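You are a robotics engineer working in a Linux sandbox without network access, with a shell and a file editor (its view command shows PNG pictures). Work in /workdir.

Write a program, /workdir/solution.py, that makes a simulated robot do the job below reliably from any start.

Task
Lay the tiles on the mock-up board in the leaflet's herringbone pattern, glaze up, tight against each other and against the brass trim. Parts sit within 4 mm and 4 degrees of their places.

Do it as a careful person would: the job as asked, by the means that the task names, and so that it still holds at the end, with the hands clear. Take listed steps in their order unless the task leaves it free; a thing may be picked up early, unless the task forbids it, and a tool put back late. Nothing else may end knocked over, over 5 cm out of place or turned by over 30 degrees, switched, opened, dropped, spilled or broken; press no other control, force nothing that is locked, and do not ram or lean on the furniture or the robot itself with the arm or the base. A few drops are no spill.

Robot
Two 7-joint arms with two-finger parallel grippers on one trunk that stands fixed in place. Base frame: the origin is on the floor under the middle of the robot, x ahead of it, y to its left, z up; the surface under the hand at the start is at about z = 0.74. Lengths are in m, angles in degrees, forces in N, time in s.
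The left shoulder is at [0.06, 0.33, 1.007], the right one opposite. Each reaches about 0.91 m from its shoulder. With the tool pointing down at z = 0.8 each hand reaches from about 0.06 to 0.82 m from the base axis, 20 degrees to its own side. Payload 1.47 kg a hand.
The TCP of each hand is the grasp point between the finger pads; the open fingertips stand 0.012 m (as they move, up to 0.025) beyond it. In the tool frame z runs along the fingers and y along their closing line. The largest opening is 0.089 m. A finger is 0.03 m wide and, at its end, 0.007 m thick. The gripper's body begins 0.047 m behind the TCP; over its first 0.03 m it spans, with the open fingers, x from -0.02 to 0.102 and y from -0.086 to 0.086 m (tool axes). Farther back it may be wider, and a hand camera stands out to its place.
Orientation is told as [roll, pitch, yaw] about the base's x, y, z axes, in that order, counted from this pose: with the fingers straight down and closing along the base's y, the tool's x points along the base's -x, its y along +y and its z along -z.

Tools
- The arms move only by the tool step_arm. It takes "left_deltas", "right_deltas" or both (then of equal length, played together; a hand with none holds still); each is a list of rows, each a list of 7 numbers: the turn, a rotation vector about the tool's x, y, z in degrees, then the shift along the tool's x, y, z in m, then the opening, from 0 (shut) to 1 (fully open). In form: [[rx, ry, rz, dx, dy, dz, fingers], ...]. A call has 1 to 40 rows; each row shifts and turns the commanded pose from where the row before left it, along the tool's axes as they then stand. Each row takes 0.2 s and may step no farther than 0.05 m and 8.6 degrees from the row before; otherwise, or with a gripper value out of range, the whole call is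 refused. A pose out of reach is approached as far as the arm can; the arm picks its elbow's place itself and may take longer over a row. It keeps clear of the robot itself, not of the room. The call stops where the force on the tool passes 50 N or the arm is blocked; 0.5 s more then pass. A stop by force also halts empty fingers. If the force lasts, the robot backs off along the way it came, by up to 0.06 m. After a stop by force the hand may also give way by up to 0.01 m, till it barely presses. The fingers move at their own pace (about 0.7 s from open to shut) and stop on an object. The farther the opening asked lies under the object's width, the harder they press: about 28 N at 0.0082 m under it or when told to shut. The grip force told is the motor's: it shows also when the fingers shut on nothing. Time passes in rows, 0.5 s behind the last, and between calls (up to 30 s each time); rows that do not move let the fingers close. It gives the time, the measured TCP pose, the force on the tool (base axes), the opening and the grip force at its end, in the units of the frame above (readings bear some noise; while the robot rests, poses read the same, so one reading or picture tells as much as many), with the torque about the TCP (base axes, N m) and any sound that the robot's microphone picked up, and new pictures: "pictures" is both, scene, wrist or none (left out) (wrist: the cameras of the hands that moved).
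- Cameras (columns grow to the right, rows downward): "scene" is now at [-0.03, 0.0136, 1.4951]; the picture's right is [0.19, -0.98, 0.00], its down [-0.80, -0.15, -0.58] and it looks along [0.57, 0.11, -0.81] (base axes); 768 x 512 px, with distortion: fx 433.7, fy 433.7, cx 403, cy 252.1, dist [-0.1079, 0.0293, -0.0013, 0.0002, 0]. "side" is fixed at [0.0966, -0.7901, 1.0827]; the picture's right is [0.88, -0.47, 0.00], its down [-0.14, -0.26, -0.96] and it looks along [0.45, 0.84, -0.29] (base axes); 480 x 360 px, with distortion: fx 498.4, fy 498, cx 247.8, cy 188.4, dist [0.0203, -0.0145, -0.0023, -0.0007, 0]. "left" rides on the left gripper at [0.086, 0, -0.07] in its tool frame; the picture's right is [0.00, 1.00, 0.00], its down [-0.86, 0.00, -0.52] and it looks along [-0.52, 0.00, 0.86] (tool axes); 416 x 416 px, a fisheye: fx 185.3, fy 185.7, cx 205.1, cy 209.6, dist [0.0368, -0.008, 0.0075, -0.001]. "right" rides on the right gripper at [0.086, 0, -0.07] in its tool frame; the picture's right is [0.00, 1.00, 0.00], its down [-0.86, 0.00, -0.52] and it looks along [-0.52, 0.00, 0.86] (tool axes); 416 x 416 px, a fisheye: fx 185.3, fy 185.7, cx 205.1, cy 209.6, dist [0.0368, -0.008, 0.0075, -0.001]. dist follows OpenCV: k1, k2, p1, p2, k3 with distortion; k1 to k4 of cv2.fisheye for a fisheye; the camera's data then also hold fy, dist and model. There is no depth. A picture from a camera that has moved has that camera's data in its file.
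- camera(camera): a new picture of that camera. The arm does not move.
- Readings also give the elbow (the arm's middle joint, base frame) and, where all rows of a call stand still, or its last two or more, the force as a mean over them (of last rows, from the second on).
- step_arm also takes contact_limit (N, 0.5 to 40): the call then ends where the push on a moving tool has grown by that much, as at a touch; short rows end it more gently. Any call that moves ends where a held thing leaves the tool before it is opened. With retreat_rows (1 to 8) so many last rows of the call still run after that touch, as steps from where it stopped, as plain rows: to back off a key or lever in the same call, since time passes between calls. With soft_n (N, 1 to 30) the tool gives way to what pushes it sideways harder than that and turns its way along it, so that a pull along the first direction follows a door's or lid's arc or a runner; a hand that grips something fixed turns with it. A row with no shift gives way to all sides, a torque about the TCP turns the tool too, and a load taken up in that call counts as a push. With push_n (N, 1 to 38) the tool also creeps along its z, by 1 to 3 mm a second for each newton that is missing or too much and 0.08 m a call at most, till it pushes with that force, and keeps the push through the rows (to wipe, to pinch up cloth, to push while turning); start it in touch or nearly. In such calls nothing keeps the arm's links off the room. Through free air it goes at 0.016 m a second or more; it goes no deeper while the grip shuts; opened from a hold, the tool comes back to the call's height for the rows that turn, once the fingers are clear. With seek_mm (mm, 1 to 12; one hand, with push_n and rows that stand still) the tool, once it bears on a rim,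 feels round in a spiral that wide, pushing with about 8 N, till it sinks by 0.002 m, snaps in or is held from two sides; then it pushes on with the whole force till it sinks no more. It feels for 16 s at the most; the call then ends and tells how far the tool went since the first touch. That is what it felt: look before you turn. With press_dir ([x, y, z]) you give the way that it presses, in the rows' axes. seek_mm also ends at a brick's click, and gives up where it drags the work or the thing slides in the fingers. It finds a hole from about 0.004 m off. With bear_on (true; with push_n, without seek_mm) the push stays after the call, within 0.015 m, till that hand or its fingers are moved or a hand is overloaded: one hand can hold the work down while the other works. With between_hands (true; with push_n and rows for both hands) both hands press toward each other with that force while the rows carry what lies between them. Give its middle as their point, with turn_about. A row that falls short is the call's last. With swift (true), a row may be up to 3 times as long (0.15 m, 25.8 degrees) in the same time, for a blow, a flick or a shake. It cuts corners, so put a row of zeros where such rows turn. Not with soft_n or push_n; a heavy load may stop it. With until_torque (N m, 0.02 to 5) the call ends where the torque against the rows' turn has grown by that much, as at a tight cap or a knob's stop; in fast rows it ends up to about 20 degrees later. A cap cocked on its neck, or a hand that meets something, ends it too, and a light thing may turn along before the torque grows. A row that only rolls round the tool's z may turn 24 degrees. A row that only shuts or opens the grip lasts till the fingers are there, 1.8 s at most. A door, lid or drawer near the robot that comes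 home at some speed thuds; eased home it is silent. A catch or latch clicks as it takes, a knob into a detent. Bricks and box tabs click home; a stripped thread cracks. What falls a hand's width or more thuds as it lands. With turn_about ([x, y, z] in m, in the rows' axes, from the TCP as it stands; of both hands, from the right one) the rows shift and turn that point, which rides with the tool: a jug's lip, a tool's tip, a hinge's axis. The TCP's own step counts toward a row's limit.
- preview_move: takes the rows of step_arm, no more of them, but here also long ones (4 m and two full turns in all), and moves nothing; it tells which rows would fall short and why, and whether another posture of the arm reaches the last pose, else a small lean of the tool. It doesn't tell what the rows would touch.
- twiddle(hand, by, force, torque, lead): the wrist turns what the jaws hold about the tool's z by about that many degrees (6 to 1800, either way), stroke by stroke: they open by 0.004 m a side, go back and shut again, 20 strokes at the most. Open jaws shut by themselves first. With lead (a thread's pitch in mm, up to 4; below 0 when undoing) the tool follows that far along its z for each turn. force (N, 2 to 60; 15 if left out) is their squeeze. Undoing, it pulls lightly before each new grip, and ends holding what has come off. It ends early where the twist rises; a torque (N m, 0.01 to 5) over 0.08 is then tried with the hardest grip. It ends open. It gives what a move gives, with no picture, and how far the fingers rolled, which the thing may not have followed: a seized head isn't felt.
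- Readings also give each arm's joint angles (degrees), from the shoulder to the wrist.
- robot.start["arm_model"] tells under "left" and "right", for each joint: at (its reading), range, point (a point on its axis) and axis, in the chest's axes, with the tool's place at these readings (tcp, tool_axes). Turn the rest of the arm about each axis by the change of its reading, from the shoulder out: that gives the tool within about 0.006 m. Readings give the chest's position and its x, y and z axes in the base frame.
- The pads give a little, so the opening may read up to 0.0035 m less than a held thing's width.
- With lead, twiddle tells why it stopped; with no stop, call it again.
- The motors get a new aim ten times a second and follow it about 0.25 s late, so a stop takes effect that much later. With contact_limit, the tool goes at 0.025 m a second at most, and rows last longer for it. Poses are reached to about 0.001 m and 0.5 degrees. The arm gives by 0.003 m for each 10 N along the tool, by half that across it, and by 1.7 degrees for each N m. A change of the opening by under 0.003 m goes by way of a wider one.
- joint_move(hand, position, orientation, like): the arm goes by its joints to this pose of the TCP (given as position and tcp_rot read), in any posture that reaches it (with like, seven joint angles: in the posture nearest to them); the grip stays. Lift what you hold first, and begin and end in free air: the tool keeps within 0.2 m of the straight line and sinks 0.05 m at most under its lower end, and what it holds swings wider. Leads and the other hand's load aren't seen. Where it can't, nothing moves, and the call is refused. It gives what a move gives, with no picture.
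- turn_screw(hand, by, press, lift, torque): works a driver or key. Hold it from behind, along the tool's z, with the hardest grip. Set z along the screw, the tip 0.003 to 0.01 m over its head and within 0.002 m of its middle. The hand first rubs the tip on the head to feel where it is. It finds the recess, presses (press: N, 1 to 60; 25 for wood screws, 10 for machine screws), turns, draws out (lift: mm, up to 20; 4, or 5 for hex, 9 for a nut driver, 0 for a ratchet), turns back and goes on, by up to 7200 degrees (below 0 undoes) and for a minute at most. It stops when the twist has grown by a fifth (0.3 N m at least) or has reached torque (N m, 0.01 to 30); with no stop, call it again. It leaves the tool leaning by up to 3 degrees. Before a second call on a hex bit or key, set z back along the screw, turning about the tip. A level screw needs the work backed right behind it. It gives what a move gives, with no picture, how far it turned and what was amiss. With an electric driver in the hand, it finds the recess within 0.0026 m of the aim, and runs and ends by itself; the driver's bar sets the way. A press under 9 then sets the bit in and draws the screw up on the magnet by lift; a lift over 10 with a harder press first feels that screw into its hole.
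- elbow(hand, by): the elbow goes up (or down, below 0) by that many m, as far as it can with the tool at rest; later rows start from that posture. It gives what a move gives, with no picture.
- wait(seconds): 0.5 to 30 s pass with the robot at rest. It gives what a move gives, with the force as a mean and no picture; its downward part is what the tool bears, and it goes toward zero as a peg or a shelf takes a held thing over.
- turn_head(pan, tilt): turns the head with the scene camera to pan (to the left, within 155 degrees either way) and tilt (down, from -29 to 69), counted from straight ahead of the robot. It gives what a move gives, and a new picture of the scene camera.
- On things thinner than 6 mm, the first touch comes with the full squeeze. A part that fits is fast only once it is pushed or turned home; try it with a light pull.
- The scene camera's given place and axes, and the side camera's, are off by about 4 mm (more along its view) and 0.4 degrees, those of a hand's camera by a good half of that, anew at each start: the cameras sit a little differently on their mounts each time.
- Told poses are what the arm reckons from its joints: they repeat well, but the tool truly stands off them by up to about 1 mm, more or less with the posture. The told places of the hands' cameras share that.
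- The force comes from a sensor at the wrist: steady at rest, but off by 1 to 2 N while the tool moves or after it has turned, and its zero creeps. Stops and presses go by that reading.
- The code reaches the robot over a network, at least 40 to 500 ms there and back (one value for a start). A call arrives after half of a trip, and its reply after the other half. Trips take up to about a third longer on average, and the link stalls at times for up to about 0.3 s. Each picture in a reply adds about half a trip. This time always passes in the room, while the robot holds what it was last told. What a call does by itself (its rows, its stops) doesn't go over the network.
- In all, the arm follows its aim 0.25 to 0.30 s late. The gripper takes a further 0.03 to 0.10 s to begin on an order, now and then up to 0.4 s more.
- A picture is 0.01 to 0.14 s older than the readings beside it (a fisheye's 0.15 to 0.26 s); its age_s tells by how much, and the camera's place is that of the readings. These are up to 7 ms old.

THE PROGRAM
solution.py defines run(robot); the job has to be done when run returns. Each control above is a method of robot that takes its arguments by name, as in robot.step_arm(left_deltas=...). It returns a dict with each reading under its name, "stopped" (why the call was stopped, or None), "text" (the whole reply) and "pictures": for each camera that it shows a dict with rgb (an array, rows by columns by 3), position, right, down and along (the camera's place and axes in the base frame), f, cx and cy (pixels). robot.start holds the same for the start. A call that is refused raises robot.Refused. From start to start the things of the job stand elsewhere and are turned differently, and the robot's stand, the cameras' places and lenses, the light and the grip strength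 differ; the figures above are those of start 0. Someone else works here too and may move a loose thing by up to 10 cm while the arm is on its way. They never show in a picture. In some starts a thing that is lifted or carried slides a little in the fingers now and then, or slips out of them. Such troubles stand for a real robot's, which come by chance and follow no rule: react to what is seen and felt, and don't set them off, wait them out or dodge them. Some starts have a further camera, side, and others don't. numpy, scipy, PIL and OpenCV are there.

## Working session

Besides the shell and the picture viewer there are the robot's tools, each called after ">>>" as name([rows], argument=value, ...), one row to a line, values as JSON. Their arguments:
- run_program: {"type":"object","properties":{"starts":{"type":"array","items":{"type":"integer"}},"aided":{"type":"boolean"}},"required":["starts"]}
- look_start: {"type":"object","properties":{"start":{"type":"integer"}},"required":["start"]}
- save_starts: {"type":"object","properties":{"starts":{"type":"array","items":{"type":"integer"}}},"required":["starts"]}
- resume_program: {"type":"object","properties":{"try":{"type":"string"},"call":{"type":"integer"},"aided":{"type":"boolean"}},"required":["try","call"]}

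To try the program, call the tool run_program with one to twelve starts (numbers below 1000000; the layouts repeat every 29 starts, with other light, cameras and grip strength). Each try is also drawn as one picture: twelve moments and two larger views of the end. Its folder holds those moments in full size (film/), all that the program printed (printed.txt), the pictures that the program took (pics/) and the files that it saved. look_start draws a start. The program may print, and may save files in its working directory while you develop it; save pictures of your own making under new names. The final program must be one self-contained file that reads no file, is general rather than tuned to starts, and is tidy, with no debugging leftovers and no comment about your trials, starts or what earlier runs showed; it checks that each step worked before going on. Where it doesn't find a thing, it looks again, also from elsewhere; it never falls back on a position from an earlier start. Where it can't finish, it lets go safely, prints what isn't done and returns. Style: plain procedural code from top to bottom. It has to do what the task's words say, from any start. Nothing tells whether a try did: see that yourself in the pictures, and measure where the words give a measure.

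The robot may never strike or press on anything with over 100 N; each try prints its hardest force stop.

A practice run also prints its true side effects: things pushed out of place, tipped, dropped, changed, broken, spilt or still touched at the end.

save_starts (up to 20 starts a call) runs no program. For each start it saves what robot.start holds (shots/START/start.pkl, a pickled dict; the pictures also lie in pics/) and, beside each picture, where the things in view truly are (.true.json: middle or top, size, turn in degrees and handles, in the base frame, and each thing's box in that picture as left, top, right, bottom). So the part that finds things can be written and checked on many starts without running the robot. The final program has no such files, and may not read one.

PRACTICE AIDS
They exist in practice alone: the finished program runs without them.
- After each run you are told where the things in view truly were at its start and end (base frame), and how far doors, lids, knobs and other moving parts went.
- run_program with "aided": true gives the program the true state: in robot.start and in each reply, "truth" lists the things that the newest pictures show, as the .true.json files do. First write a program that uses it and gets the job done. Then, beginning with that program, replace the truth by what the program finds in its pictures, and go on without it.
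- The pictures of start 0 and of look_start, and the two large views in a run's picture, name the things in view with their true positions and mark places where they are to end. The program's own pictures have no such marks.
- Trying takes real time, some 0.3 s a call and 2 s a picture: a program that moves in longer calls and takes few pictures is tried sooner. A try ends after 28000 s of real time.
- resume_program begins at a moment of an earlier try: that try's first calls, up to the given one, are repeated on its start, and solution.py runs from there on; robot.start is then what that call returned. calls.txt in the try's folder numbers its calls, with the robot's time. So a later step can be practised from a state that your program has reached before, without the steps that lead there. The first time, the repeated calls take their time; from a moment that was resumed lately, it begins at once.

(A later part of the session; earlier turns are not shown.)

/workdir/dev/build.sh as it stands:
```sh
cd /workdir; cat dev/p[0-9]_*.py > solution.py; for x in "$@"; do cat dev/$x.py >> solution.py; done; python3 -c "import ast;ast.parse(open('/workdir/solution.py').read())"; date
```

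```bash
    job.loose=[moved(t,shifted(t.pose,[dx,dy,0])) for t in map(truetile,T)]; job.setbacks=[]; out=[]; tm=0
    for it in range(40):
        if job.laid==15: break
        job.working=None; job.aim={h:parking_pose(job,h) for h in HANDS}; place=job.places[job.laid]
        t=time.time(); c=choose(job,place); tm=max(tm,time.time()-t)
        if c is None: out.append('STUCK'); break
        tile,goal,plan=c; job.working=plan.hand
        tile=replace_tile(job,tile,moved(tile,plan.spot)); tag=plan.hand[0]+(f'{tilt(plan.pose):.0f}' if tilt(plan.pose)>1 else '')
        if lies_before(job,tile,goal):
            job.aim[plan.hand]=plan.spot@plan.hold; gap=misfit(job,tile,place)[0]; tag+='+'*round(gap[:2].sum()/.015-2)
            for axis in np.argsort(-gap[:2]):
                p=plan_push(job,tile,place,axis)
                if p is None: tag+='NOPUSH'; continue
                if p.hand!=job.working or tilt(p.pose)>1: tag+=f'/{p.hand[0]}{"xy"[axis]}{tilt(p.pose):.0f}'
                job.working=p.hand; job.aim[p.hand]=p.pose; gap[axis]=0
                tile = replace_tile(job, tile, moved(tile, shifted(place.pose, -job.board[:3, :2] @ gap[:2])))
            replace_tile(job,tile,None); job.laid+=1; out.append(tag)
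        else: out.append(('(drag ' if plan.action is drag else '(via ' if goal else '(ASIDE ')+tag+')')
    if verbose or job.laid<15 or 'NOPUSH' in ''.join(out): print(s,job.board[:2,3],' '.join(out),f'{tm:.1f}s')
if __name__=='__main__':
    for s in range(29): sim(s)
E
python3 dev/t7.py
```

```text
065 white tile [0.5299 0.4001 0.75  ] yaw 126.0 tilt 0.0 0.1662142276763916
067 white tile [0.5302 0.4003 0.75  ] yaw 126.2 tilt 0.0 0.14474987983703613
068 white tile [0.4655 0.4287 0.75  ] yaw 124.6 tilt 0.0 0.2366340160369873
070 None 0.2617001533508301
007 (0.888, 0.513) white tile [0.8915 0.512  0.75  ] yaw 99.0 tilt 0.0 0.16204237937927246
012 (0.795, 0.492) None 0.09850239753723145
013 (0.817, 0.359) green half tile [0.8217 0.3584 0.75  ] yaw 26.2 tilt 0.0 0.18102264404296875
024 (0.661, 0.201) green half tile [0.6655 0.1997 0.768 ] yaw -0.4 tilt 0.0 0.20491909980773926
031 (0.661, 0.225) None 0.15688252449035645
029 (0.661, 0.225) None 0.10150313377380371
037 (0.676, 0.225) green half tile [0.6762 0.2283 0.7647] yaw -0.2 tilt 1.3 0.19089937210083008
039 (0.676, 0.225) green half tile [0.6802 0.2247 0.768 ] yaw -0.6 tilt 0.0 0.19044852256774902
0 [0.61 0.15] l l l l l20 l l r10/rx10/ry10 r10/rx10/ry10 l/ly10 r r10 (drag l15) l20 r l 0.1s
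1 [0.61 0.05] l l l l l l r l r r r l20 r20 l30 l 0.1s
2 [0.66 0.05] l l/ly10 l l r10/ry10 l l r10/ry10 r10/rx10/ry10 r/ry10 r r30 (drag l55) l30 l20 l/ly10 0.1s
3 [0.66 0.15] l l l l l l l l l20/lx10/ly10 r10/rx10/ry14 l/ly10 r30 (drag l30) l20 r r 0.1s
4 [0.61 0.1 ] l l l l l r l l r20/ry10 r r r (drag l45) l l20 l 0.1s
5 [0.66 0.  ] l/ly10 l10/lx10/ly20 r20/rx10/ry10 r10/rx10/ry10 l l l r/ry10 r/ry10 r l40/lx14/ry0 (drag l30) l40/ly10 (drag r55) r r l10/ly20 0.1s
6 [0.61 0.3 ] l l l l l l l l l30 l l l30 (drag l30) l40 (drag l45) l30 l 0.1s
7 [0.61 0.05] l l l l r l r l r r r r l40 l10 l 0.1s
8 [0.61 0.05] l l l l l l l l r r r r20 (drag l30) l40 l20 r 0.1s
9 [0.61 0.1 ] l l l l l l r l l/ly10 r l l10 r20 r l 0.1s
10 [0.66 0.05] l l/ly10 l l l10 r l r10/ry10 r20/rx10/ry10 r/ry10 r l10 r40 r l/ly10 0.1s
11 [0.61 0.05] l l l l l l r l r r r l r10 r l 0.1s
12 [0.66 0.05] l l/ly10 l r20/rx10/ry14 l10 r l l10/ly10 r10/rx10/ry10 r/ry10 r l40 (drag r45) r30 l30 (drag l15) l/ly10 0.1s
13 [0.61 0.  ] l l/ly10 l l l l r l/ly10 r r r r10 l20 l20 l/ly10 0.1s
14 [0.61 0.  ] l l/ly10 l r l r l l/ly10 r r r r10 (drag l30) l20 r l/ly10 0.1s
15 [0.66 0.05] l l/ly10 l l l l l r10/ry10 r10/rx10/ry10 r/ry10 r r20 (drag l30) l40 l20 l/ly10 0.1s
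16 [0.66 0.  ] l/ly10 l10/lx10/ly20 l l r r l r/ry10 r/ry10 r r l30/ly10 (drag r15) r l40 l10/ly20 0.1s
17 [ 0.61 -0.05] l r l l r l r r r r l20/lx10/ry0 r30 l40 l10 l10/ly20 0.1s
18 [0.61 0.1 ] l l l l l10 r l l r/ry10 r r r (drag l30) l20 r l 0.1s
19 [0.66 0.  ] l/ly10 l10/lx10/ly20 l l10 r r r l10/lx10/ly20 r10/ry10 r r r20 (drag l30) l20 (drag l45) l30 l10/ly20 0.2s
20 [0.61 0.05] l l l l r l r l r r r r10 l40 l10 l 0.1s
21 [0.66 0.05] l l/ly10 l l r10/ry10 l l r10/ry10 r10/rx10/ry10 r/ry10 r r30 (drag l30) l30 l20 l/ly10 0.1s
22 [0.61 0.05] l l l l l r l r r r r l20 (drag r45) r40 r l 0.1s
23 [0.61 0.15] l l l l l l r10/ry10 l l r/ry10 l l40 (drag l30) l30 r l10 0.1s
24 [0.61 0.05] l l l l r r l l r r r r (drag l15) l20 l20 l 0.1s
25 [0.61 0.05] l l l l l r l r r r r r (drag l30) l40 l l10 0.1s
26 [0.61 0.05] l l l l l l r l r r r (drag l30) l30 (drag r55) r r10 l 0.2s
27 [0.61 0.  ] l l/ly10 r r l l r r r r r l10 (drag l45) l r l/ly10 0.1s
28 [0.61 0.1 ] l l l l l r r l l/ly10 r r (drag l30) l (drag r45) r r l 0.2s
```

```bash
bash /workdir/dev/build.sh logger
```

```text
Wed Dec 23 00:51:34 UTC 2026
```

>>> run_program(starts=[0], aided=true)

```text
start 0: the program ran to its end; ended at 639 s after 258 calls; force stops 0; side effects: none; picture: runs/007_start0/film.png
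truly, at the start (base frame, m): green half tile middle [0.707, -0.225, 0.745], turned 16.0 degrees; white backsplash tile middle [0.668, 0.411, 0.745], turned -90.0 degrees; white backsplash tile middle [0.738, -0.105, 0.745], turned -78.0 degrees; white half tile middle [0.361, -0.058, 0.745], turned -110.0 degrees; green half tile middle [0.823, 0.387, 0.745], turned -97.0 degrees; green backsplash tile middle [0.397, 0.528, 0.745], turned -94.0 degrees; green backsplash tile middle [0.648, -0.105, 0.745], turned 101.0 degrees; green backsplash tile middle [0.391, 0.21, 0.745], turned 149.0 degrees; green half tile middle [0.541, 0.518, 0.745], turned -89.0 degrees; white half tile middle [0.425, -0.181, 0.745], turned -45.0 degrees; white backsplash tile middle [0.553, -0.143, 0.745], turned -78.0 degrees; white backsplash tile middle [0.755, 0.545, 0.745], turned -84.0 degrees; white backsplash tile middle [0.53, 0.401, 0.745], turned -54.0 degrees; green half tile middle [0.467, -0.36, 0.745], turned -87.0 degrees; green backsplash tile middle [0.656, 0.596, 0.745], turned -69.0 degrees
truly, at the end (base frame, m): green half tile middle [0.707, -0.225, 0.745], turned 16.0 degrees; white backsplash tile middle [0.685, 0.2, 0.763], turned -90.0 degrees; white backsplash tile middle [0.738, -0.105, 0.745], turned -78.0 degrees; white half tile middle [0.301, -0.048, 0.745], turned -109.0 degrees; green half tile middle [0.508, 0.251, 0.763], turned -90.0 degrees; green backsplash tile middle [0.397, 0.528, 0.745], turned -94.0 degrees; green backsplash tile middle [0.648, -0.105, 0.745], turned 101.0 degrees; green backsplash tile middle [0.391, 0.21, 0.745], turned 149.0 degrees; green half tile middle [0.685, 0.276, 0.763], turned -90.0 degrees; white half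 tile middle [0.586, 0.275, 0.763], turned 0.0 degrees; white backsplash tile middle [0.553, -0.143, 0.745], turned -78.0 degrees; white backsplash tile middle [0.755, 0.545, 0.745], turned -84.0 degrees; white backsplash tile middle [0.636, 0.25, 0.763], turned -90.0 degrees; green half tile middle [0.467, -0.36, 0.745], turned -87.0 degrees; green backsplash tile middle [0.656, 0.596, 0.745], turned -69.0 degrees
7.2'] COUNT ['white half tile [0.3606, -0.0565, 0.7497] yaw 70.4 tilt 0.0', 'green half tile [0.4282, 0.2051, 0.7718] yaw 53.8 tilt 10.6', 'green half tile [0.5382, 0.279, 0.7764] yaw -0.8 tilt 7.2', 'white tile [0.7552, 0.5447, 0.7497] yaw 95.3 tilt 0.0', 'white tile [0.5527, -0.1427, 0.7497] yaw 101.8 tilt 0.0', 'white tile [0.7381, -0.1041, 0.7497] yaw 102.5 tilt 0.0', 'white half tile [0.3008, -0.0478, 0.7497] yaw 70.5 tilt 0.0', 'green tile [0.3967, 0.5282, 0.7497] yaw 86.0 tilt 0.0', 'green half tile [0.4682, -0.3607, 0.7497] yaw 3.7 tilt 0.0', 'green half tile [0.7084, -0.2253, 0.7497] yaw 16.6 tilt 0.0', 'green tile [0.6491, -0.1042, 0.7497] yaw 101.4 tilt 0.0', 'green tile [0.6565, 0.5961, 0.7497] yaw 110.9 tilt 0.0'] cpu 1.5
[618.5] choose: green half tile [0.5382, 0.279, 0.7764] yaw -0.8 tilt 7.2 -> drag left lean 15 open 0.07 spot [0.507 0.254 0.768] cost 30.4
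[623.7] play:    l n=15 [0.546, 0.2776, 0.8682] e=[-0.3, -0.6, -0.8] F=[-0.6, 0.1, 0.1] w=0.0696 f=0.1 q=[-1, 3, 7, 136, -1, 26, 0] [0.361, -0.0] PIC  
[623.7] measure_tile: green half tile [0.5376, 0.2776, 0.7677] yaw -0.2 tilt 0.0 | true green h d=[1.6, 1.6, -0.3] yaw -90.0 tilt 0 gap [-2.9, -2.3, -0.0]
[625.6] play:    l n=5 [0.5462, 0.277, 0.8065] e=[0.5, 0.2, -0.9] F=[-0.2, 0.2, -0.1] w=0.0149 f=0.0 q=[0, 12, 6, 138, -4, 16, 3] [0.352, -0.0]   
[627.5] play:    l n=10 [0.5463, 0.2767, 0.796] e=[0.6, -0.1, 6.6] F=[0.3, 0.3, 0.6] w=0.0149 f=0.1 q=[0, 14, 6, 138, -5, 14, 4] [0.351, -0.0]  touch 
[627.5] feel:   dir [-0.0, -0.0, -1.0] left 0.6 True
[630.3] play:    l n=11 [0.5184, 0.2519, 0.7963] e=[3.4, 0.8, 0.3] F=[2.4, 2.1, 5.8] w=0.0149 f=0.1 q=[5, 10, 4, 143, -8, 11, 10] [0.325, 4.217]   
[631.4] play:    l n=2 [0.5154, 0.2511, 0.8184] e=[-3.0, -0.8, -3.7] F=[0.0, 0.4, 0.1] w=0.0149 f=0.0 q=[4, 6, 6, 143, -6, 15, 8] [0.328, 4.239]   
[632.2] play:    l n=1 [0.5189, 0.2517, 0.8219] e=[0.5, -0.2, -0.2] F=[-0.2, 0.2, 0.2] w=0.0149 f=0.2 q=[4, 6, 6, 142, -5, 16, 8] [0.328, 4.239]   
[633.2] play:    l n=2 [0.5186, 0.2518, 0.8577] e=[0.2, -0.1, 0.6] F=[0.1, 0.2, -0.1] w=0.07 f=0.1 q=[4, 1, 6, 141, -2, 23, 6] [0.334, 4.143] PIC  
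[633.2] measure_tile: green half tile [0.5078, 0.2511, 0.7677] yaw 0.2 tilt 0.0 | true green h d=[-0.2, 0.1, -0.3] yaw -90.0 tilt 0 gap [27.1, 24.2, -0.0]
Setback: no hand gets at the green half tile
[637.0] play:    l n=14 [0.1413, 0.7407, 1.0586] e=[1.3, 0.9, 1.7] F=[0.4, -0.1, 0.5] w=0.0888 f=0.0 q=[-23, -19, -48, 114, -14, 79, -67] [0.453, -78.959]   
laid 4
```

```bash
cd /workdir; d=$(ls -d runs/* | tail -1); echo $d; wc $d/printed.txt; grep -E 'Setback|NOTE|COUNT|calibrate|None' $d/printed.txt | cut -c1-300
```

```text
runs/007_start0
  428  9714 60063 runs/007_start0/printed.txt
[41.9] calibrate: 7 [0.61   0.1504 0.7586] 0.09 {'scene': [-0.2, -0.5, -6.0], 'left': [-1.1, 0.6, -1.2], 'right': [-0.4, -1.9, 2.1]}
[47.8] calibrate: 7 [0.61   0.1504 0.7577] 0.09 {'scene': [-0.2, -0.2, -5.4], 'left': [-1.1, 0.2, -0.4], 'right': [-0.5, -2.4, 2.9]}
[85.9] measure_tile: None
[85.9] measure_tile: None
Setback: the white tile did not go home
Setback: a finger met something beside the white half tile
[279.6] survey: laid 3 loose 13 noted 1 strays [] COUNT ['white half tile [0.3606, -0.0565, 0.7497] yaw 70.4 tilt 0.0', 'white tile [0.7551, 0.5445, 0.7497] yaw 95.4 tilt 0.0', 'white half tile [0.4245, -0.1808, 0.7497] yaw 45.4 tilt 0.0', 'white tile [0.5526, -0.1427, 0.7497] yaw 101.7 tilt 0.0', '
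[331.6] survey: laid 4 loose 12 noted 1 strays [] COUNT ['white half tile [0.3606, -0.0565, 0.7497] yaw 70.4 tilt 0.0', 'white tile [0.7552, 0.5448, 0.7497] yaw 95.3 tilt 0.0', 'white half tile [0.3007, -0.0477, 0.7497] yaw 70.5 tilt 0.0', 'white tile [0.5526, -0.1427, 0.7497] yaw 101.8 tilt 0.0', '
Setback: the green half tile did not go home
[398.7] survey: laid 4 loose 12 noted 2 strays ['green half tile [0.5391, 0.276, 0.7702] yaw 2.0 tilt 9.4'] COUNT ['white half tile [0.3606, -0.0565, 0.7497] yaw 70.4 tilt 0.0', 'green half tile [0.5391, 0.276, 0.7702] yaw 2.0 tilt 9.4', 'white tile [0.7551, 0.5448, 0.7497] yaw 95.3 tilt 0.0', 'whit
[414.5] measure_tile: None
[414.5] measure_tile: None
Setback: the green half tile did not go home
[421.2] survey: laid 4 loose 12 noted 2 strays ['green half tile [0.5388, 0.2775, 0.774] yaw -0.8 tilt 6.9'] COUNT ['white half tile [0.3606, -0.0565, 0.7497] yaw 70.4 tilt 0.0', 'green half tile [0.5388, 0.2775, 0.774] yaw -0.8 tilt 6.9', 'white tile [0.7552, 0.5447, 0.7497] yaw 95.3 tilt 0.0', 'wh
[426.5] measure_tile: None
[426.5] measure_tile: None
Setback: the fingers did not close on the green half tile
[443.6] survey: laid 4 loose 12 noted 2 strays ['green half tile [0.5387, 0.2778, 0.7749] yaw -1.0 tilt 5.8'] COUNT ['white half tile [0.3606, -0.0565, 0.7497] yaw 70.4 tilt 0.0', 'green half tile [0.5387, 0.2778, 0.7749] yaw -1.0 tilt 5.8', 'white tile [0.7552, 0.5449, 0.7497] yaw 95.3 tilt 0.0', '
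Setback: the fingertips did not find the green half tile
[459.3] survey: laid 4 loose 12 noted 2 strays ['green half tile [0.5409, 0.277, 0.7777] yaw -0.0 tilt 0.0'] COUNT ['white half tile [0.3606, -0.0565, 0.7497] yaw 70.4 tilt 0.0', 'green half tile [0.5409, 0.277, 0.7777] yaw -0.0 tilt 0.0', 'white tile [0.7552, 0.5447, 0.7497] yaw 95.3 tilt 0.0', 'wh
Setback: the fingertips did not find the green half tile
[476.1] survey: laid 4 loose 12 noted 2 strays ['green half tile [0.5406, 0.2766, 0.7777] yaw -0.4 tilt 0.0'] COUNT ['white half tile [0.3606, -0.0565, 0.7497] yaw 70.4 tilt 0.0', 'green half tile [0.5406, 0.2766, 0.7777] yaw -0.4 tilt 0.0', 'white tile [0.7552, 0.5447, 0.7497] yaw 95.4 tilt 0.0', '
[516.5] measure_tile: None
[516.5] measure_tile: None
Setback: the green half tile did not go home
[529.4] survey: laid 4 loose 12 noted 2 strays ['green half tile [0.5389, 0.2778, 0.776] yaw -0.6 tilt 6.9'] COUNT ['white half tile [0.3606, -0.0565, 0.7497] yaw 70.4 tilt 0.0', 'green half tile [0.5389, 0.2778, 0.776] yaw -0.6 tilt 6.9', 'white tile [0.7552, 0.5447, 0.7497] yaw 95.3 tilt 0.0', 'wh
Setback: no hand gets at the green half tile
[550.1] survey: laid 4 loose 12 noted 2 strays ['green half tile [0.5072, 0.2493, 0.7677] yaw -0.2 tilt 0.0'] COUNT ['white half tile [0.3606, -0.0565, 0.7497] yaw 70.4 tilt 0.0', 'green half tile [0.5072, 0.2493, 0.7677] yaw -0.2 tilt 0.0', 'white tile [0.7552, 0.5448, 0.7497] yaw 95.3 tilt 0.0', '
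[578.5] measure_tile: None
Setback: the green half tile did not go home
[585.2] survey: laid 4 loose 12 noted 2 strays ['green half tile [0.5031, 0.2765, 0.7677] yaw -1.1 tilt 0.0'] COUNT ['white half tile [0.3606, -0.0565, 0.7497] yaw 70.4 tilt 0.0', 'green half tile [0.4282, 0.2051, 0.7718] yaw 53.8 tilt 10.6', 'white tile [0.7552, 0.5448, 0.7497] yaw 95.3 tilt 0.0', 
[611.5] measure_tile: None
[611.5] measure_tile: None
Setback: the green half tile did not go home
[618.5] survey: laid 4 loose 12 noted 3 strays ['green half tile [0.5382, 0.279, 0.7764] yaw -0.8 tilt 7.2'] COUNT ['white half tile [0.3606, -0.0565, 0.7497] yaw 70.4 tilt 0.0', 'green half tile [0.4282, 0.2051, 0.7718] yaw 53.8 tilt 10.6', 'green half tile [0.5382, 0.279, 0.7764] yaw -0.8 tilt 7.2
Setback: no hand gets at the green half tile
```

```bash
cd /workdir; wc -l dev/*.py; cat dev/build.sh; cat dev/p1_geometry.py dev/p2_vision.py
```

```text
   23 dev/base.py
   22 dev/cam.py
   29 dev/kin.py
   32 dev/logger.py
   10 dev/mont.py
   68 dev/mot.py
   18 dev/off.py
  170 dev/p1_geometry.py
  279 dev/p2_vision.py
  151 dev/p3_motion.py
  223 dev/p4_plan.py
  269 dev/p5_job.py
   12 dev/t1.py
    9 dev/t2.py
   31 dev/t3.py
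   28 dev/t4.py
   25 dev/t5.py
   21 dev/t6.py
   26 dev/t7.py
 1446 total
cd /workdir; cat dev/p[0-9]_*.py > solution.py; for x in "$@"; do cat dev/$x.py >> solution.py; done; python3 -c "import ast;ast.parse(open('/workdir/solution.py').read())"; date
"""Lay the backsplash tiles on the mock-up board in the leaflet's herringbone pattern.

The head camera finds the board and the loose tiles, a hand camera measures each tile from close by.
A tile is gripped across its width, set down a finger's thickness short of its place and pushed home
from its two free sides. Poses are 4 x 4 matrices in the base frame. A tile's or the board's pose is
the middle of its top face; a tile's x runs along its length, the board's x and y point at the trims.
"""
from itertools import product
from types import SimpleNamespace

import cv2
import numpy as np
from numpy.linalg import inv, norm
from scipy.optimize import least_squares
from scipy.spatial.transform import Rotation

SIDE, THICKNESS, BEVEL = 0.05, 0.01, 0.001
BOARD_SIZE, BOARD_THICKNESS = (0.25, 0.35), 0.018
FIELD_SIZE, TRIM_WIDTH = (0.2, 0.3), 0.01
ROUGH_TABLE_HEIGHT = 0.74

# The leaflet's steps 2 to 6, a line each: colour, row and column from the trim's corner, rows, columns.
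PATTERN = [
    ("green", 0, 0, 1, 1), ("white", 0, 1, 1, 2), ("white", 1, 0, 1, 2),
    ("white", 2, 0, 1, 1), ("green", 3, 0, 1, 1), ("green", 2, 1, 2, 1),
    ("green", 1, 2, 2, 1), ("green", 0, 3, 2, 1), ("green", 0, 4, 1, 1),
    ("white", 0, 5, 1, 1), ("white", 1, 4, 1, 2), ("white", 2, 3, 1, 2),
    ("white", 3, 2, 1, 2), ("green", 3, 4, 1, 1), ("green", 2, 5, 2, 1),
]

HANDS = ("left", "right")
TOOL_LENGTH, WRIST_OFFSET = 0.247, 0.076
STRETCH_RANGE, TWIST_LIMIT = (0.17, 0.635), 150
FULL_OPENING, FINGER_WIDTH, FINGER_THICKNESS = 0.0888, 0.03, 0.007
GRIP_OPENING, RELEASE_OPENING, DRAG_OPENING = 0.036, 0.056, 0.015
HOVER, CARRY_CLEARANCE = 0.065, 0.018
FINGER_ROOM, PUSH_HEIGHT, PUSH_BEYOND = 0.015, 0.003, 0.004
HEAD_TURNS = ((0, 0), (25, 0), (-25, 0), (0, -12), (0, 12))
SEAT_TOLERANCE = 0.0016

CELL = 0.002
MAP_CORNER, MAP_SHAPE = np.array([0.1, -1.0]), (550, 1000)
UP = np.array([0.0, 0.0, 1.0])


class Setback(Exception):
    """A step did not work out; the job goes on from a fresh look at the table."""


# ---------------------------------------------------------------- geometry

def unit(vector):
    return vector / norm(vector, axis=-1, keepdims=True)


def frame(position=(0, 0, 0), roll=0.0, pitch=0.0, yaw=0.0):
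    pose = np.eye(4)
    pose[:3, :3] = Rotation.from_euler("xyz", [roll, pitch, yaw], degrees=True).as_matrix()
    pose[:3, 3] = position
    return pose


def shifted(pose, by):
    pose = pose.copy()
    pose[:3, 3] += by
    return pose


def levelled(pose, height):
    return frame([*pose[:2, 3], height], yaw=heading(pose))


def transform(pose, points):
    return np.asarray(points) @ pose[:3, :3].T + pose[:3, 3]


def heading(pose):
    return np.degrees(np.arctan2(pose[1, 0], pose[0, 0]))


def tilt(pose):
    return np.degrees(np.arccos(min(1.0, abs(pose[2, 2]))))


def apart(a, b):
    return norm(a[:2, 3] - b[:2, 3])


def angle_between(a, b):
    return np.degrees(np.arccos(np.clip((np.sum(a[:3, :3] * b[:3, :3]) - 1) / 2, -1, 1)))


def corners(size, margin=0.0):
    return np.array([[1, 1, 0], [-1, 1, 0], [-1, -1, 0], [1, -1, 0]]) * np.append(np.divide(size, 2) + margin, 0)


def lattice(size, spacing, margin=0.0):
    """Points that cover a rectangle about the origin, as rows by columns by 3."""
    spans = [side + 2 * margin for side in size]
    x, y = np.meshgrid(*[np.linspace(-s / 2, s / 2, round(s / spacing) + 1) for s in spans], indexing="ij")
    return np.stack([x, y, np.zeros_like(x)], axis=-1)


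def make_tile(colour, length, pose):
    name = f"{colour} {'half ' if length < 1.5 * SIDE else ''}tile"
    return SimpleNamespace(name=name, colour=colour, size=(length, SIDE), pose=pose,
                           face=(length - 2 * BEVEL, SIDE - 2 * BEVEL))


def moved(tile, pose):
    return make_tile(tile.colour, tile.size[0], pose)


def symmetries(tile):
    return range(0, 360, 90 if tile.size[0] == SIDE else 180)


def overlap(a, b):
    """The share of the smaller tile that the other one covers, seen from above."""
    outlines = [np.float32(1000 * transform(t.pose, corners(t.size))[:, :2]) for t in (a, b)]
    return cv2.intersectConvexConvex(*outlines)[0] / (1e6 * SIDE * min(a.size[0], b.size[0]))


def pattern_places(board):
    places = []
    for colour, row, column, rows, columns in PATTERN:
        middle = [FIELD_SIZE[0] / 2 - SIDE * (row + rows / 2), FIELD_SIZE[1] / 2 - SIDE * (column + columns / 2)]
        pose = board @ frame([*middle, THICKNESS], yaw=90 if columns > rows else 0)
        places.append(make_tile(colour, SIDE * rows * columns, pose))
    return places


def misfit(job, tile, place):
    """How far the tile has still to go along the board's axes, and by how many degrees it is askew."""
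    period = symmetries(tile).step
    askew = (heading(inv(place.pose) @ tile.pose) + period / 2) % period - period / 2
    return (place.pose[:3, 3] - tile.pose[:3, 3]) @ job.board[:3, :3], abs(askew)


# ---------------------------------------------------------------- the map of the table

def map_points(height):
    rows, columns = np.indices(MAP_SHAPE)
    return np.dstack([MAP_CORNER[0] + CELL * rows, MAP_CORNER[1] + CELL * columns, np.full(MAP_SHAPE, height)])


def look_up(grid, points):
    index = np.clip(np.rint((points[..., :2] - MAP_CORNER) / CELL).astype(int), 0, np.subtract(MAP_SHAPE, 1))
    return grid[index[..., 0], index[..., 1]]


def height_map(job, tiles=()):
    """The height of the table, the board with its trims and laid tiles, the given tiles and the leaflet."""
    depth, width = FIELD_SIZE
    slabs = [(job.board, BOARD_SIZE),
             (job.board @ frame([(depth + TRIM_WIDTH) / 2, TRIM_WIDTH / 2, THICKNESS]), (TRIM_WIDTH, width + TRIM_WIDTH)),
             (job.board @ frame([0, (width + TRIM_WIDTH) / 2, THICKNESS]), (depth, TRIM_WIDTH))]
    slabs += [(tile.pose, tile.size) for tile in [*job.places[:job.laid], *tiles]]
    heights = np.full(MAP_SHAPE, job.table, np.float32)
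    for pose, size in sorted(slabs, key=lambda slab: slab[0][2, 3]):
        cells = (transform(pose, corners(size, -CELL / 2))[:, :2] - MAP_CORNER) / CELL
        cv2.fillConvexPoly(heights, np.int32(np.rint(16 * cells[:, ::-1])), float(pose[2, 3]), shift=4)
    heights[job.leaflet] = job.table + 0.3
    return heights


def surroundings(job, tile):
    return height_map(job, [other for other in job.loose if other is not tile])


# ---------------------------------------------------------------- pictures

def project(view, points, mount=None):
    """The pixels at which points of the base frame show; mount stands in for the camera's known offset."""
    lens, k = view.lens, view.lens["dist"]
    camera = view.told @ (view.mount if mount is None else mount)
    x, y, z = np.moveaxis((points - camera[:3, 3]) @ camera[:3, :3], -1, 0)
    if lens["model"] == "fisheye":
        radius = np.hypot(x, y) + 1e-12
        slant = np.arctan2(radius, z)
        scale = slant * np.polyval([k[3], k[2], k[1], k[0], 1], slant ** 2) / radius
        u, v = x * scale, y * scale
    else:
        z = np.maximum(z, 0.55 * np.hypot(x, y))
        x, y = x / z, y / z
        r2 = x * x + y * y
        scale = np.polyval([k[4], k[1], k[0], 1], r2)
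        u = x * scale + 2 * k[2] * x * y + k[3] * (r2 + 2 * x * x)
        v = y * scale + 2 * k[3] * x * y + k[2] * (r2 + 2 * y * y)
    return np.stack([lens["f"] * u + lens["cx"], lens["fy"] * v + lens["cy"]], axis=-1)


def sample(view, pixels):
    grid = np.float32(pixels).reshape(len(pixels), -1, 2)
    return cv2.remap(view.image, grid, None, cv2.INTER_LINEAR).reshape(*pixels.shape[:-1], 3)


def colours_at(view, points):
    return sample(view, project(view, points))


def tones(colours):
    """Lightness, redness and yellowness on a log scale, on which exposure and colour cast are mere offsets."""
    red, green, blue = np.moveaxis(np.log(np.maximum(colours, 0) + 8), -1, 0)
    return np.stack([(red + green + blue) / 3, red - green, green - blue], axis=-1)


def materials(view, colours):
    """What the colours are likely to be, judged against the table's colour in the same picture."""
    light, red, yellow = np.moveaxis(tones(colours) - view.table_tone, -1, 0)
    return SimpleNamespace(
        light=light,
        dark=colours.max(axis=-1) < 0.5 * np.exp(view.table_tone[0]),
        table=(abs(red) < 0.1) & (abs(yellow) < 0.12) & (abs(light) < 0.6),
        green=(red < -0.37) & (light > -0.9),
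        pale=(red >= -0.37) & (red < -0.11) & (yellow < 0.1) & (light > 0.15),
        brass=(yellow > 0.25) & (light > -0.6))


def make_view(job, camera, picture):
    told = frame(picture["position"])
    told[:3, :3] = np.column_stack([picture["right"], picture["down"], picture["along"]])
    image = cv2.GaussianBlur(np.float32(picture["rgb"]), (0, 0), 0.7)
    if camera in HANDS:
        image[round(picture["cy"] + 0.6 * picture["f"]):] = 0  # the gripper's own body
    view = SimpleNamespace(camera=camera, lens=picture, told=told, mount=job.mounts[camera], image=image)
    axis = unit(told[:3, 2] - 0.2 * UP)
    aim = told[:3, 3] + axis * (job.table - told[2, 3]) / axis[2]
    points = (aim + lattice((0.6, 0.7), 0.015)).reshape(-1, 3)
    colours = colours_at(view, points)
    shown = colours.max(axis=1) > 25
    bare = shown & look_up(job.bare, points)
    view.table_tone = np.median(tones(colours[bare if bare.sum() > 50 else shown]), axis=0)
    return view


def take_view(job, camera):
    return make_view(job, camera, job.robot.camera(camera=camera)["pictures"][camera])


def trace_rim(view, pose, size, span):
    """Where the picture shows a rectangle's rim: the first clear edge from inside, within span pixels."""
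    ends = corners(size)
    sides = [np.linspace(a, b, round(np.sqrt(norm(b - a)) * 60))[1:-1] for a, b in zip(ends, np.roll(ends, -1, 0))]
    points = np.vstack(sides)
    ahead = np.vstack([np.tile(unit(side[1] - side[0]), (len(side), 1)) for side in sides])
    pixels = project(view, transform(pose, points))
    along = unit(project(view, transform(pose, points + 0.001 * ahead)) - pixels)
    outward = along[:, ::-1] * [-1, 1]
    offsets = np.arange(-span - 1, span + 1.1, 0.5)
    across = pixels[:, None] + offsets[:, None] * outward[:, None]
    profile = np.mean([sample(view, across + k * along[:, None]) for k in (-1, 0, 1)], axis=0)
    slope = norm(profile[:, 2:] - profile[:, :-2], axis=2)
    before, here, after = slope[:, :-2], slope[:, 1:-1], slope[:, 2:]
    peaks = (here >= before) & (here > after) & (here > np.maximum(6, 0.45 * here.max(axis=1, keepdims=True)))
    first = np.arange(len(points)), peaks.argmax(axis=1)
    bend = np.maximum(2 * here[first] - before[first] - after[first], 1e-6)
    offset = offsets[2:-2][first[1]] + 0.25 * (after[first] - before[first]) / bend
    seen = peaks.any(axis=1) & ~materials(view, profile[:, 0]).dark
    return SimpleNamespace(points=points[seen], outward=outward[seen], count=len(points),
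                           pixels=(pixels + offset[:, None] * outward)[seen])


def rim_errors(view, pose, rim, mount=None):
    return np.sum((project(view, transform(pose, rim.points), mount) - rim.pixels) * rim.outward, axis=1)


def nudge(values, free=range(6)):
    """A small change of pose from millimetres and degrees; free tells which of the six are given."""
    change = np.zeros(6)
    change[list(free)] = values
    return frame(change[:3] / 1000, *change[3:])


def fit_rectangle(view, pose, size, spans, free=(0, 1, 5)):
    """The pose that lays the rectangle on the picture's edges, and the share of its rim that agrees."""
    for span in spans:
        rim = trace_rim(view, pose, size, span)
        fit = least_squares(lambda x: np.append(rim_errors(view, pose @ nudge(x, free), rim), 0.03 * x),
                            np.zeros(len(free)), loss="cauchy", f_scale=span / 5, max_nfev=12, xtol=1e-3, ftol=1e-3)
        pose = pose @ nudge(fit.x, free)
    return pose, np.sum(np.exp(-rim_errors(view, pose, rim) ** 2)) / rim.count


# ---------------------------------------------------------------- finding the board

def spot_board(job, view):
    """The pose of the pale board with brass along two edges, or None."""
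    cell = 2 * CELL
    x, y, _ = np.moveaxis(lattice(BOARD_SIZE, cell, 0.019), -1, 0)
    inside = np.float32((abs(x) < BOARD_SIZE[0] / 2) & (abs(y) < BOARD_SIZE[1] / 2))
    beyond = np.maximum(x - FIELD_SIZE[0] / 2, y - FIELD_SIZE[1] / 2)
    trims = np.float32((beyond > -0.004) & (beyond < 0.02)) * inside
    face = inside / inside.sum() - 0.5 * (1 - inside) / (1 - inside).sum()
    area = lattice((1.0, 1.4), cell)
    best, board = 0.7, None
    for yaw in range(-44, 45, 2):
        points = transform(frame([0.6, 0, job.table + BOARD_THICKNESS], yaw=yaw), area)
        seen = materials(view, colours_at(view, points))
        brass = cv2.matchTemplate(np.float32(seen.brass), trims / trims.sum(), cv2.TM_CCORR)
        score = (brass + cv2.matchTemplate(np.float32(seen.pale | seen.brass), face, cv2.TM_CCORR)) * (brass > 0.1)
        row, column = np.unravel_index(score.argmax(), score.shape)
        if score[row, column] > best:
            best = score[row, column]
            board = frame(points[row + face.shape[0] // 2, column + face.shape[1] // 2], yaw=yaw)
    if board is None:
        return None
    board, agreement = fit_rectangle(view, board, BOARD_SIZE, (4, 3, 2))
    return board if agreement > 0.35 else None


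def calibrate(job, sightings, free):
    """Fit the board's pose and the cameras' offsets on their mounts to all sightings of the board's rim."""
    cameras = sorted({view.camera for view, _ in sightings})
    spread = np.concatenate([np.multiply([4, 4, 6, 0.4, 0.4, 0.4], 0.6 if c in HANDS else 1) for c in cameras])
    rims = [(view, trace_rim(view, board, BOARD_SIZE, 2)) for view, board in sightings]

    def unpack(x):
        mounts = {camera: nudge(x[6 * i:6 * i + 6]) for i, camera in enumerate(cameras)}
        return job.board @ nudge(x[len(spread):], free), mounts

    def errors(x):
        board, mounts = unpack(x)
        seen = [rim_errors(view, board, rim, mounts[view.camera]) for view, rim in rims]
        return np.concatenate([*seen, x[:len(spread)] / spread])

    job.board, mounts = unpack(least_squares(errors, np.zeros(len(spread) + len(free)), loss="soft_l1").x)
    job.mounts.update(mounts)
    job.table = job.board[2, 3] - BOARD_THICKNESS
    job.places = pattern_places(job.board)


def chart_table(job, view):
    """Note where the table is bare, and where the leaflet stands behind the board."""
    points = map_points(job.table)
    seen = materials(view, colours_at(view, points))
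    job.bare = cv2.medianBlur(np.uint8(seen.table), 5) > 0
    behind = transform(inv(job.board), points)[..., 0] > BOARD_SIZE[0] / 2 + 0.03
    card = cv2.morphologyEx(np.uint8(seen.pale & behind), cv2.MORPH_CLOSE, np.ones((7, 7)))
    cv2.drawContours(card, cv2.findContours(card, cv2.RETR_EXTERNAL, cv2.CHAIN_APPROX_SIMPLE)[0], -1, 1, cv2.FILLED)
    card = cv2.morphologyEx(card, cv2.MORPH_OPEN, np.ones((21, 71)))
    job.leaflet = cv2.dilate(card, np.ones((11, 15))) > 0


# ---------------------------------------------------------------- finding tiles

def along_sight(view, points, height):
    """The points at that height which show in the same pixels as the given ones."""
    eye = (view.told @ view.mount)[:3, 3]
    return eye + (points - eye) * ((height - eye[2]) / (points[..., 2:] - eye[2]))


def glazes(job, view, points):
    """The colours at the points, and for each glaze whether it shows there."""
    colours = colours_at(view, points)
    seen = materials(view, colours)
    spots = transform(job.board, lattice(BOARD_SIZE, 0.01, -0.006))
    board = materials(view, colours_at(view, spots))
    bare = board.pale & (look_up(height_map(job), spots) < job.board[2, 3] + 0.003)
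    board_light = np.median(board.light[bare]) if bare.sum() > 20 else 0.5
    local = transform(inv(job.board), along_sight(view, points, job.board[2, 3]))
    over_board = np.all(abs(local[..., :2]) < np.divide(BOARD_SIZE, 2) + 0.004, axis=-1)
    white = seen.pale & (seen.light > np.where(over_board, board_light + 0.13, 0.35))
    return colours, {"green": seen.green, "white": white}


def match_outlines(plane, colours, glaze, least):
    """Tiles whose outline and glaze fit a square picture taken from above the plane's origin, best first."""
    count = len(colours)
    middle = (count - 1) / 2
    found = []
    for yaw in range(0, 90, 5):
        turn = cv2.getRotationMatrix2D((middle, middle), -yaw, 1)
        image = cv2.warpAffine(colours, turn, (count, count))
        masks = {colour: cv2.warpAffine(np.float32(mask), turn, (count, count)) for colour, mask in glaze.items()}
        steps = [norm(np.roll(image, 1, axis) - np.roll(image, -1, axis), axis=2) for axis in (0, 1)]
        edges = [np.clip((step - 6) / 18, 0, 1) for step in steps]
        for size in ((SIDE, SIDE), (2 * SIDE, SIDE), (SIDE, 2 * SIDE)):
            rows, columns = (int(side / CELL / 2) for side in size)
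            ends, flanks = cv2.blur(edges[0], (2 * columns - 3, 1)), cv2.blur(edges[1], (1, 2 * rows - 3))
            rim = sum(np.roll(ends, s * rows, 0) + np.roll(flanks, s * columns, 1) for s in (1, -1)) / 4
            for colour, mask in masks.items():
                score = rim * cv2.blur(mask, (2 * columns - 1, 2 * rows - 1)) ** 2
                for cell in np.argwhere((score > least) & (score == cv2.dilate(score, np.ones((13, 13))))):
                    pose = plane @ frame(yaw=yaw) @ frame([*(cell - middle) * CELL, 0], yaw=90 * (columns > rows))
                    found.append((score[tuple(cell)], make_tile(colour, max(size), pose)))
    return [tile for _, tile in sorted(found, key=lambda entry: -entry[0])]


def spot_tiles(job, view, middle, width):
    """The loose tiles that a picture from afar shows in a square about the middle."""
    plane = frame([*middle[:2], job.table + THICKNESS])
    points = transform(plane, lattice((width, width), CELL))
    colours, glaze = glazes(job, view, points)
    table = cv2.blur(np.float32(materials(view, colours).table), (61, 61)) > 0.25
    laid_height = job.board[2, 3] + THICKNESS
    raised = along_sight(view, points, laid_height)
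    heights = height_map(job)
    workplace = (table | (look_up(heights, raised) > job.table + 0.005)) & ~look_up(job.leaflet, points)
    glaze = {colour: np.float32(mask & workplace) for colour, mask in glaze.items()}
    for place in job.places[:job.laid]:
        within = np.all(abs(transform(inv(place.pose), raised)[..., :2]) < np.divide(place.size, 2) + 0.004, axis=-1)
        glaze[place.colour][within] *= 0.5
    tiles = []
    for tile in match_outlines(plane, colours, glaze, 0.45):
        if all(apart(tile.pose, other.pose) > 0.11 or overlap(tile, other) < 0.3 for other in tiles):
            tiles.append(tile)
    for tile in tiles:
        higher = along_sight(view, tile.pose[:3, 3], laid_height)
        if look_up(heights, higher) > job.table + 0.005:
            tile.pose[:3, 3] = higher
        tile.pose = fit_rectangle(view, tile.pose, tile.face, (2,))[0]
    return tiles


def measure_tile(job, view, expected, radius):
    """The loose tile nearest the expected one in a picture from close by, lying flat or not; or None."""
    heights = height_map(job)
    guesses = []
    for level in (1, 2, 3, 4):
        plane = frame([*expected.pose[:2, 3], job.table + 0.0095 * level])
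        colours, glaze = glazes(job, view, transform(plane, lattice((0.14, 0.14), CELL, radius)))
        highlight = glaze["white"] * 0.8 * (expected.colour == "green")
        matches = match_outlines(plane, colours, {expected.colour: glaze[expected.colour] + highlight}, 0.4)
        distinct = []
        for tile in matches:
            if tile.name == expected.name and apart(tile.pose, expected.pose) < radius and len(distinct) < 6:
                if all(overlap(tile, other) < 0.8 for other in distinct):
                    distinct.append(tile)
        guesses += distinct
    inside = lattice(expected.size, 0.005, -0.005)
    best, found = -np.inf, None
    for guess in guesses:
        pose, agreement = fit_rectangle(view, guess.pose, guess.face, (7, 4, 3), range(6))
        ground = look_up(heights, transform(pose, inside))
        if tilt(pose) < 12 and abs(pose[2, 3] - THICKNESS - ground.max()) < 0.006:
            flat, flat_agreement = fit_rectangle(view, levelled(pose, ground.max() + THICKNESS), guess.face, (3, 3))
            if flat_agreement > agreement - 0.2:
                pose, agreement = flat, max(agreement, flat_agreement) + 0.05
        face = transform(pose, inside)
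        glaze = glazes(job, view, face)[1]
        glazed = glaze["green"].mean() > 0.15 if guess.colour == "green" else glaze["white"].mean() > 0.6
        lies_free = np.min(face[..., 2] - ground) > THICKNESS / 2
        merit = agreement - 1.5 * apart(pose, expected.pose)
        if glazed and lies_free and agreement > 0.6 and merit > best:
            best, found = merit, moved(guess, pose)
    return found
```

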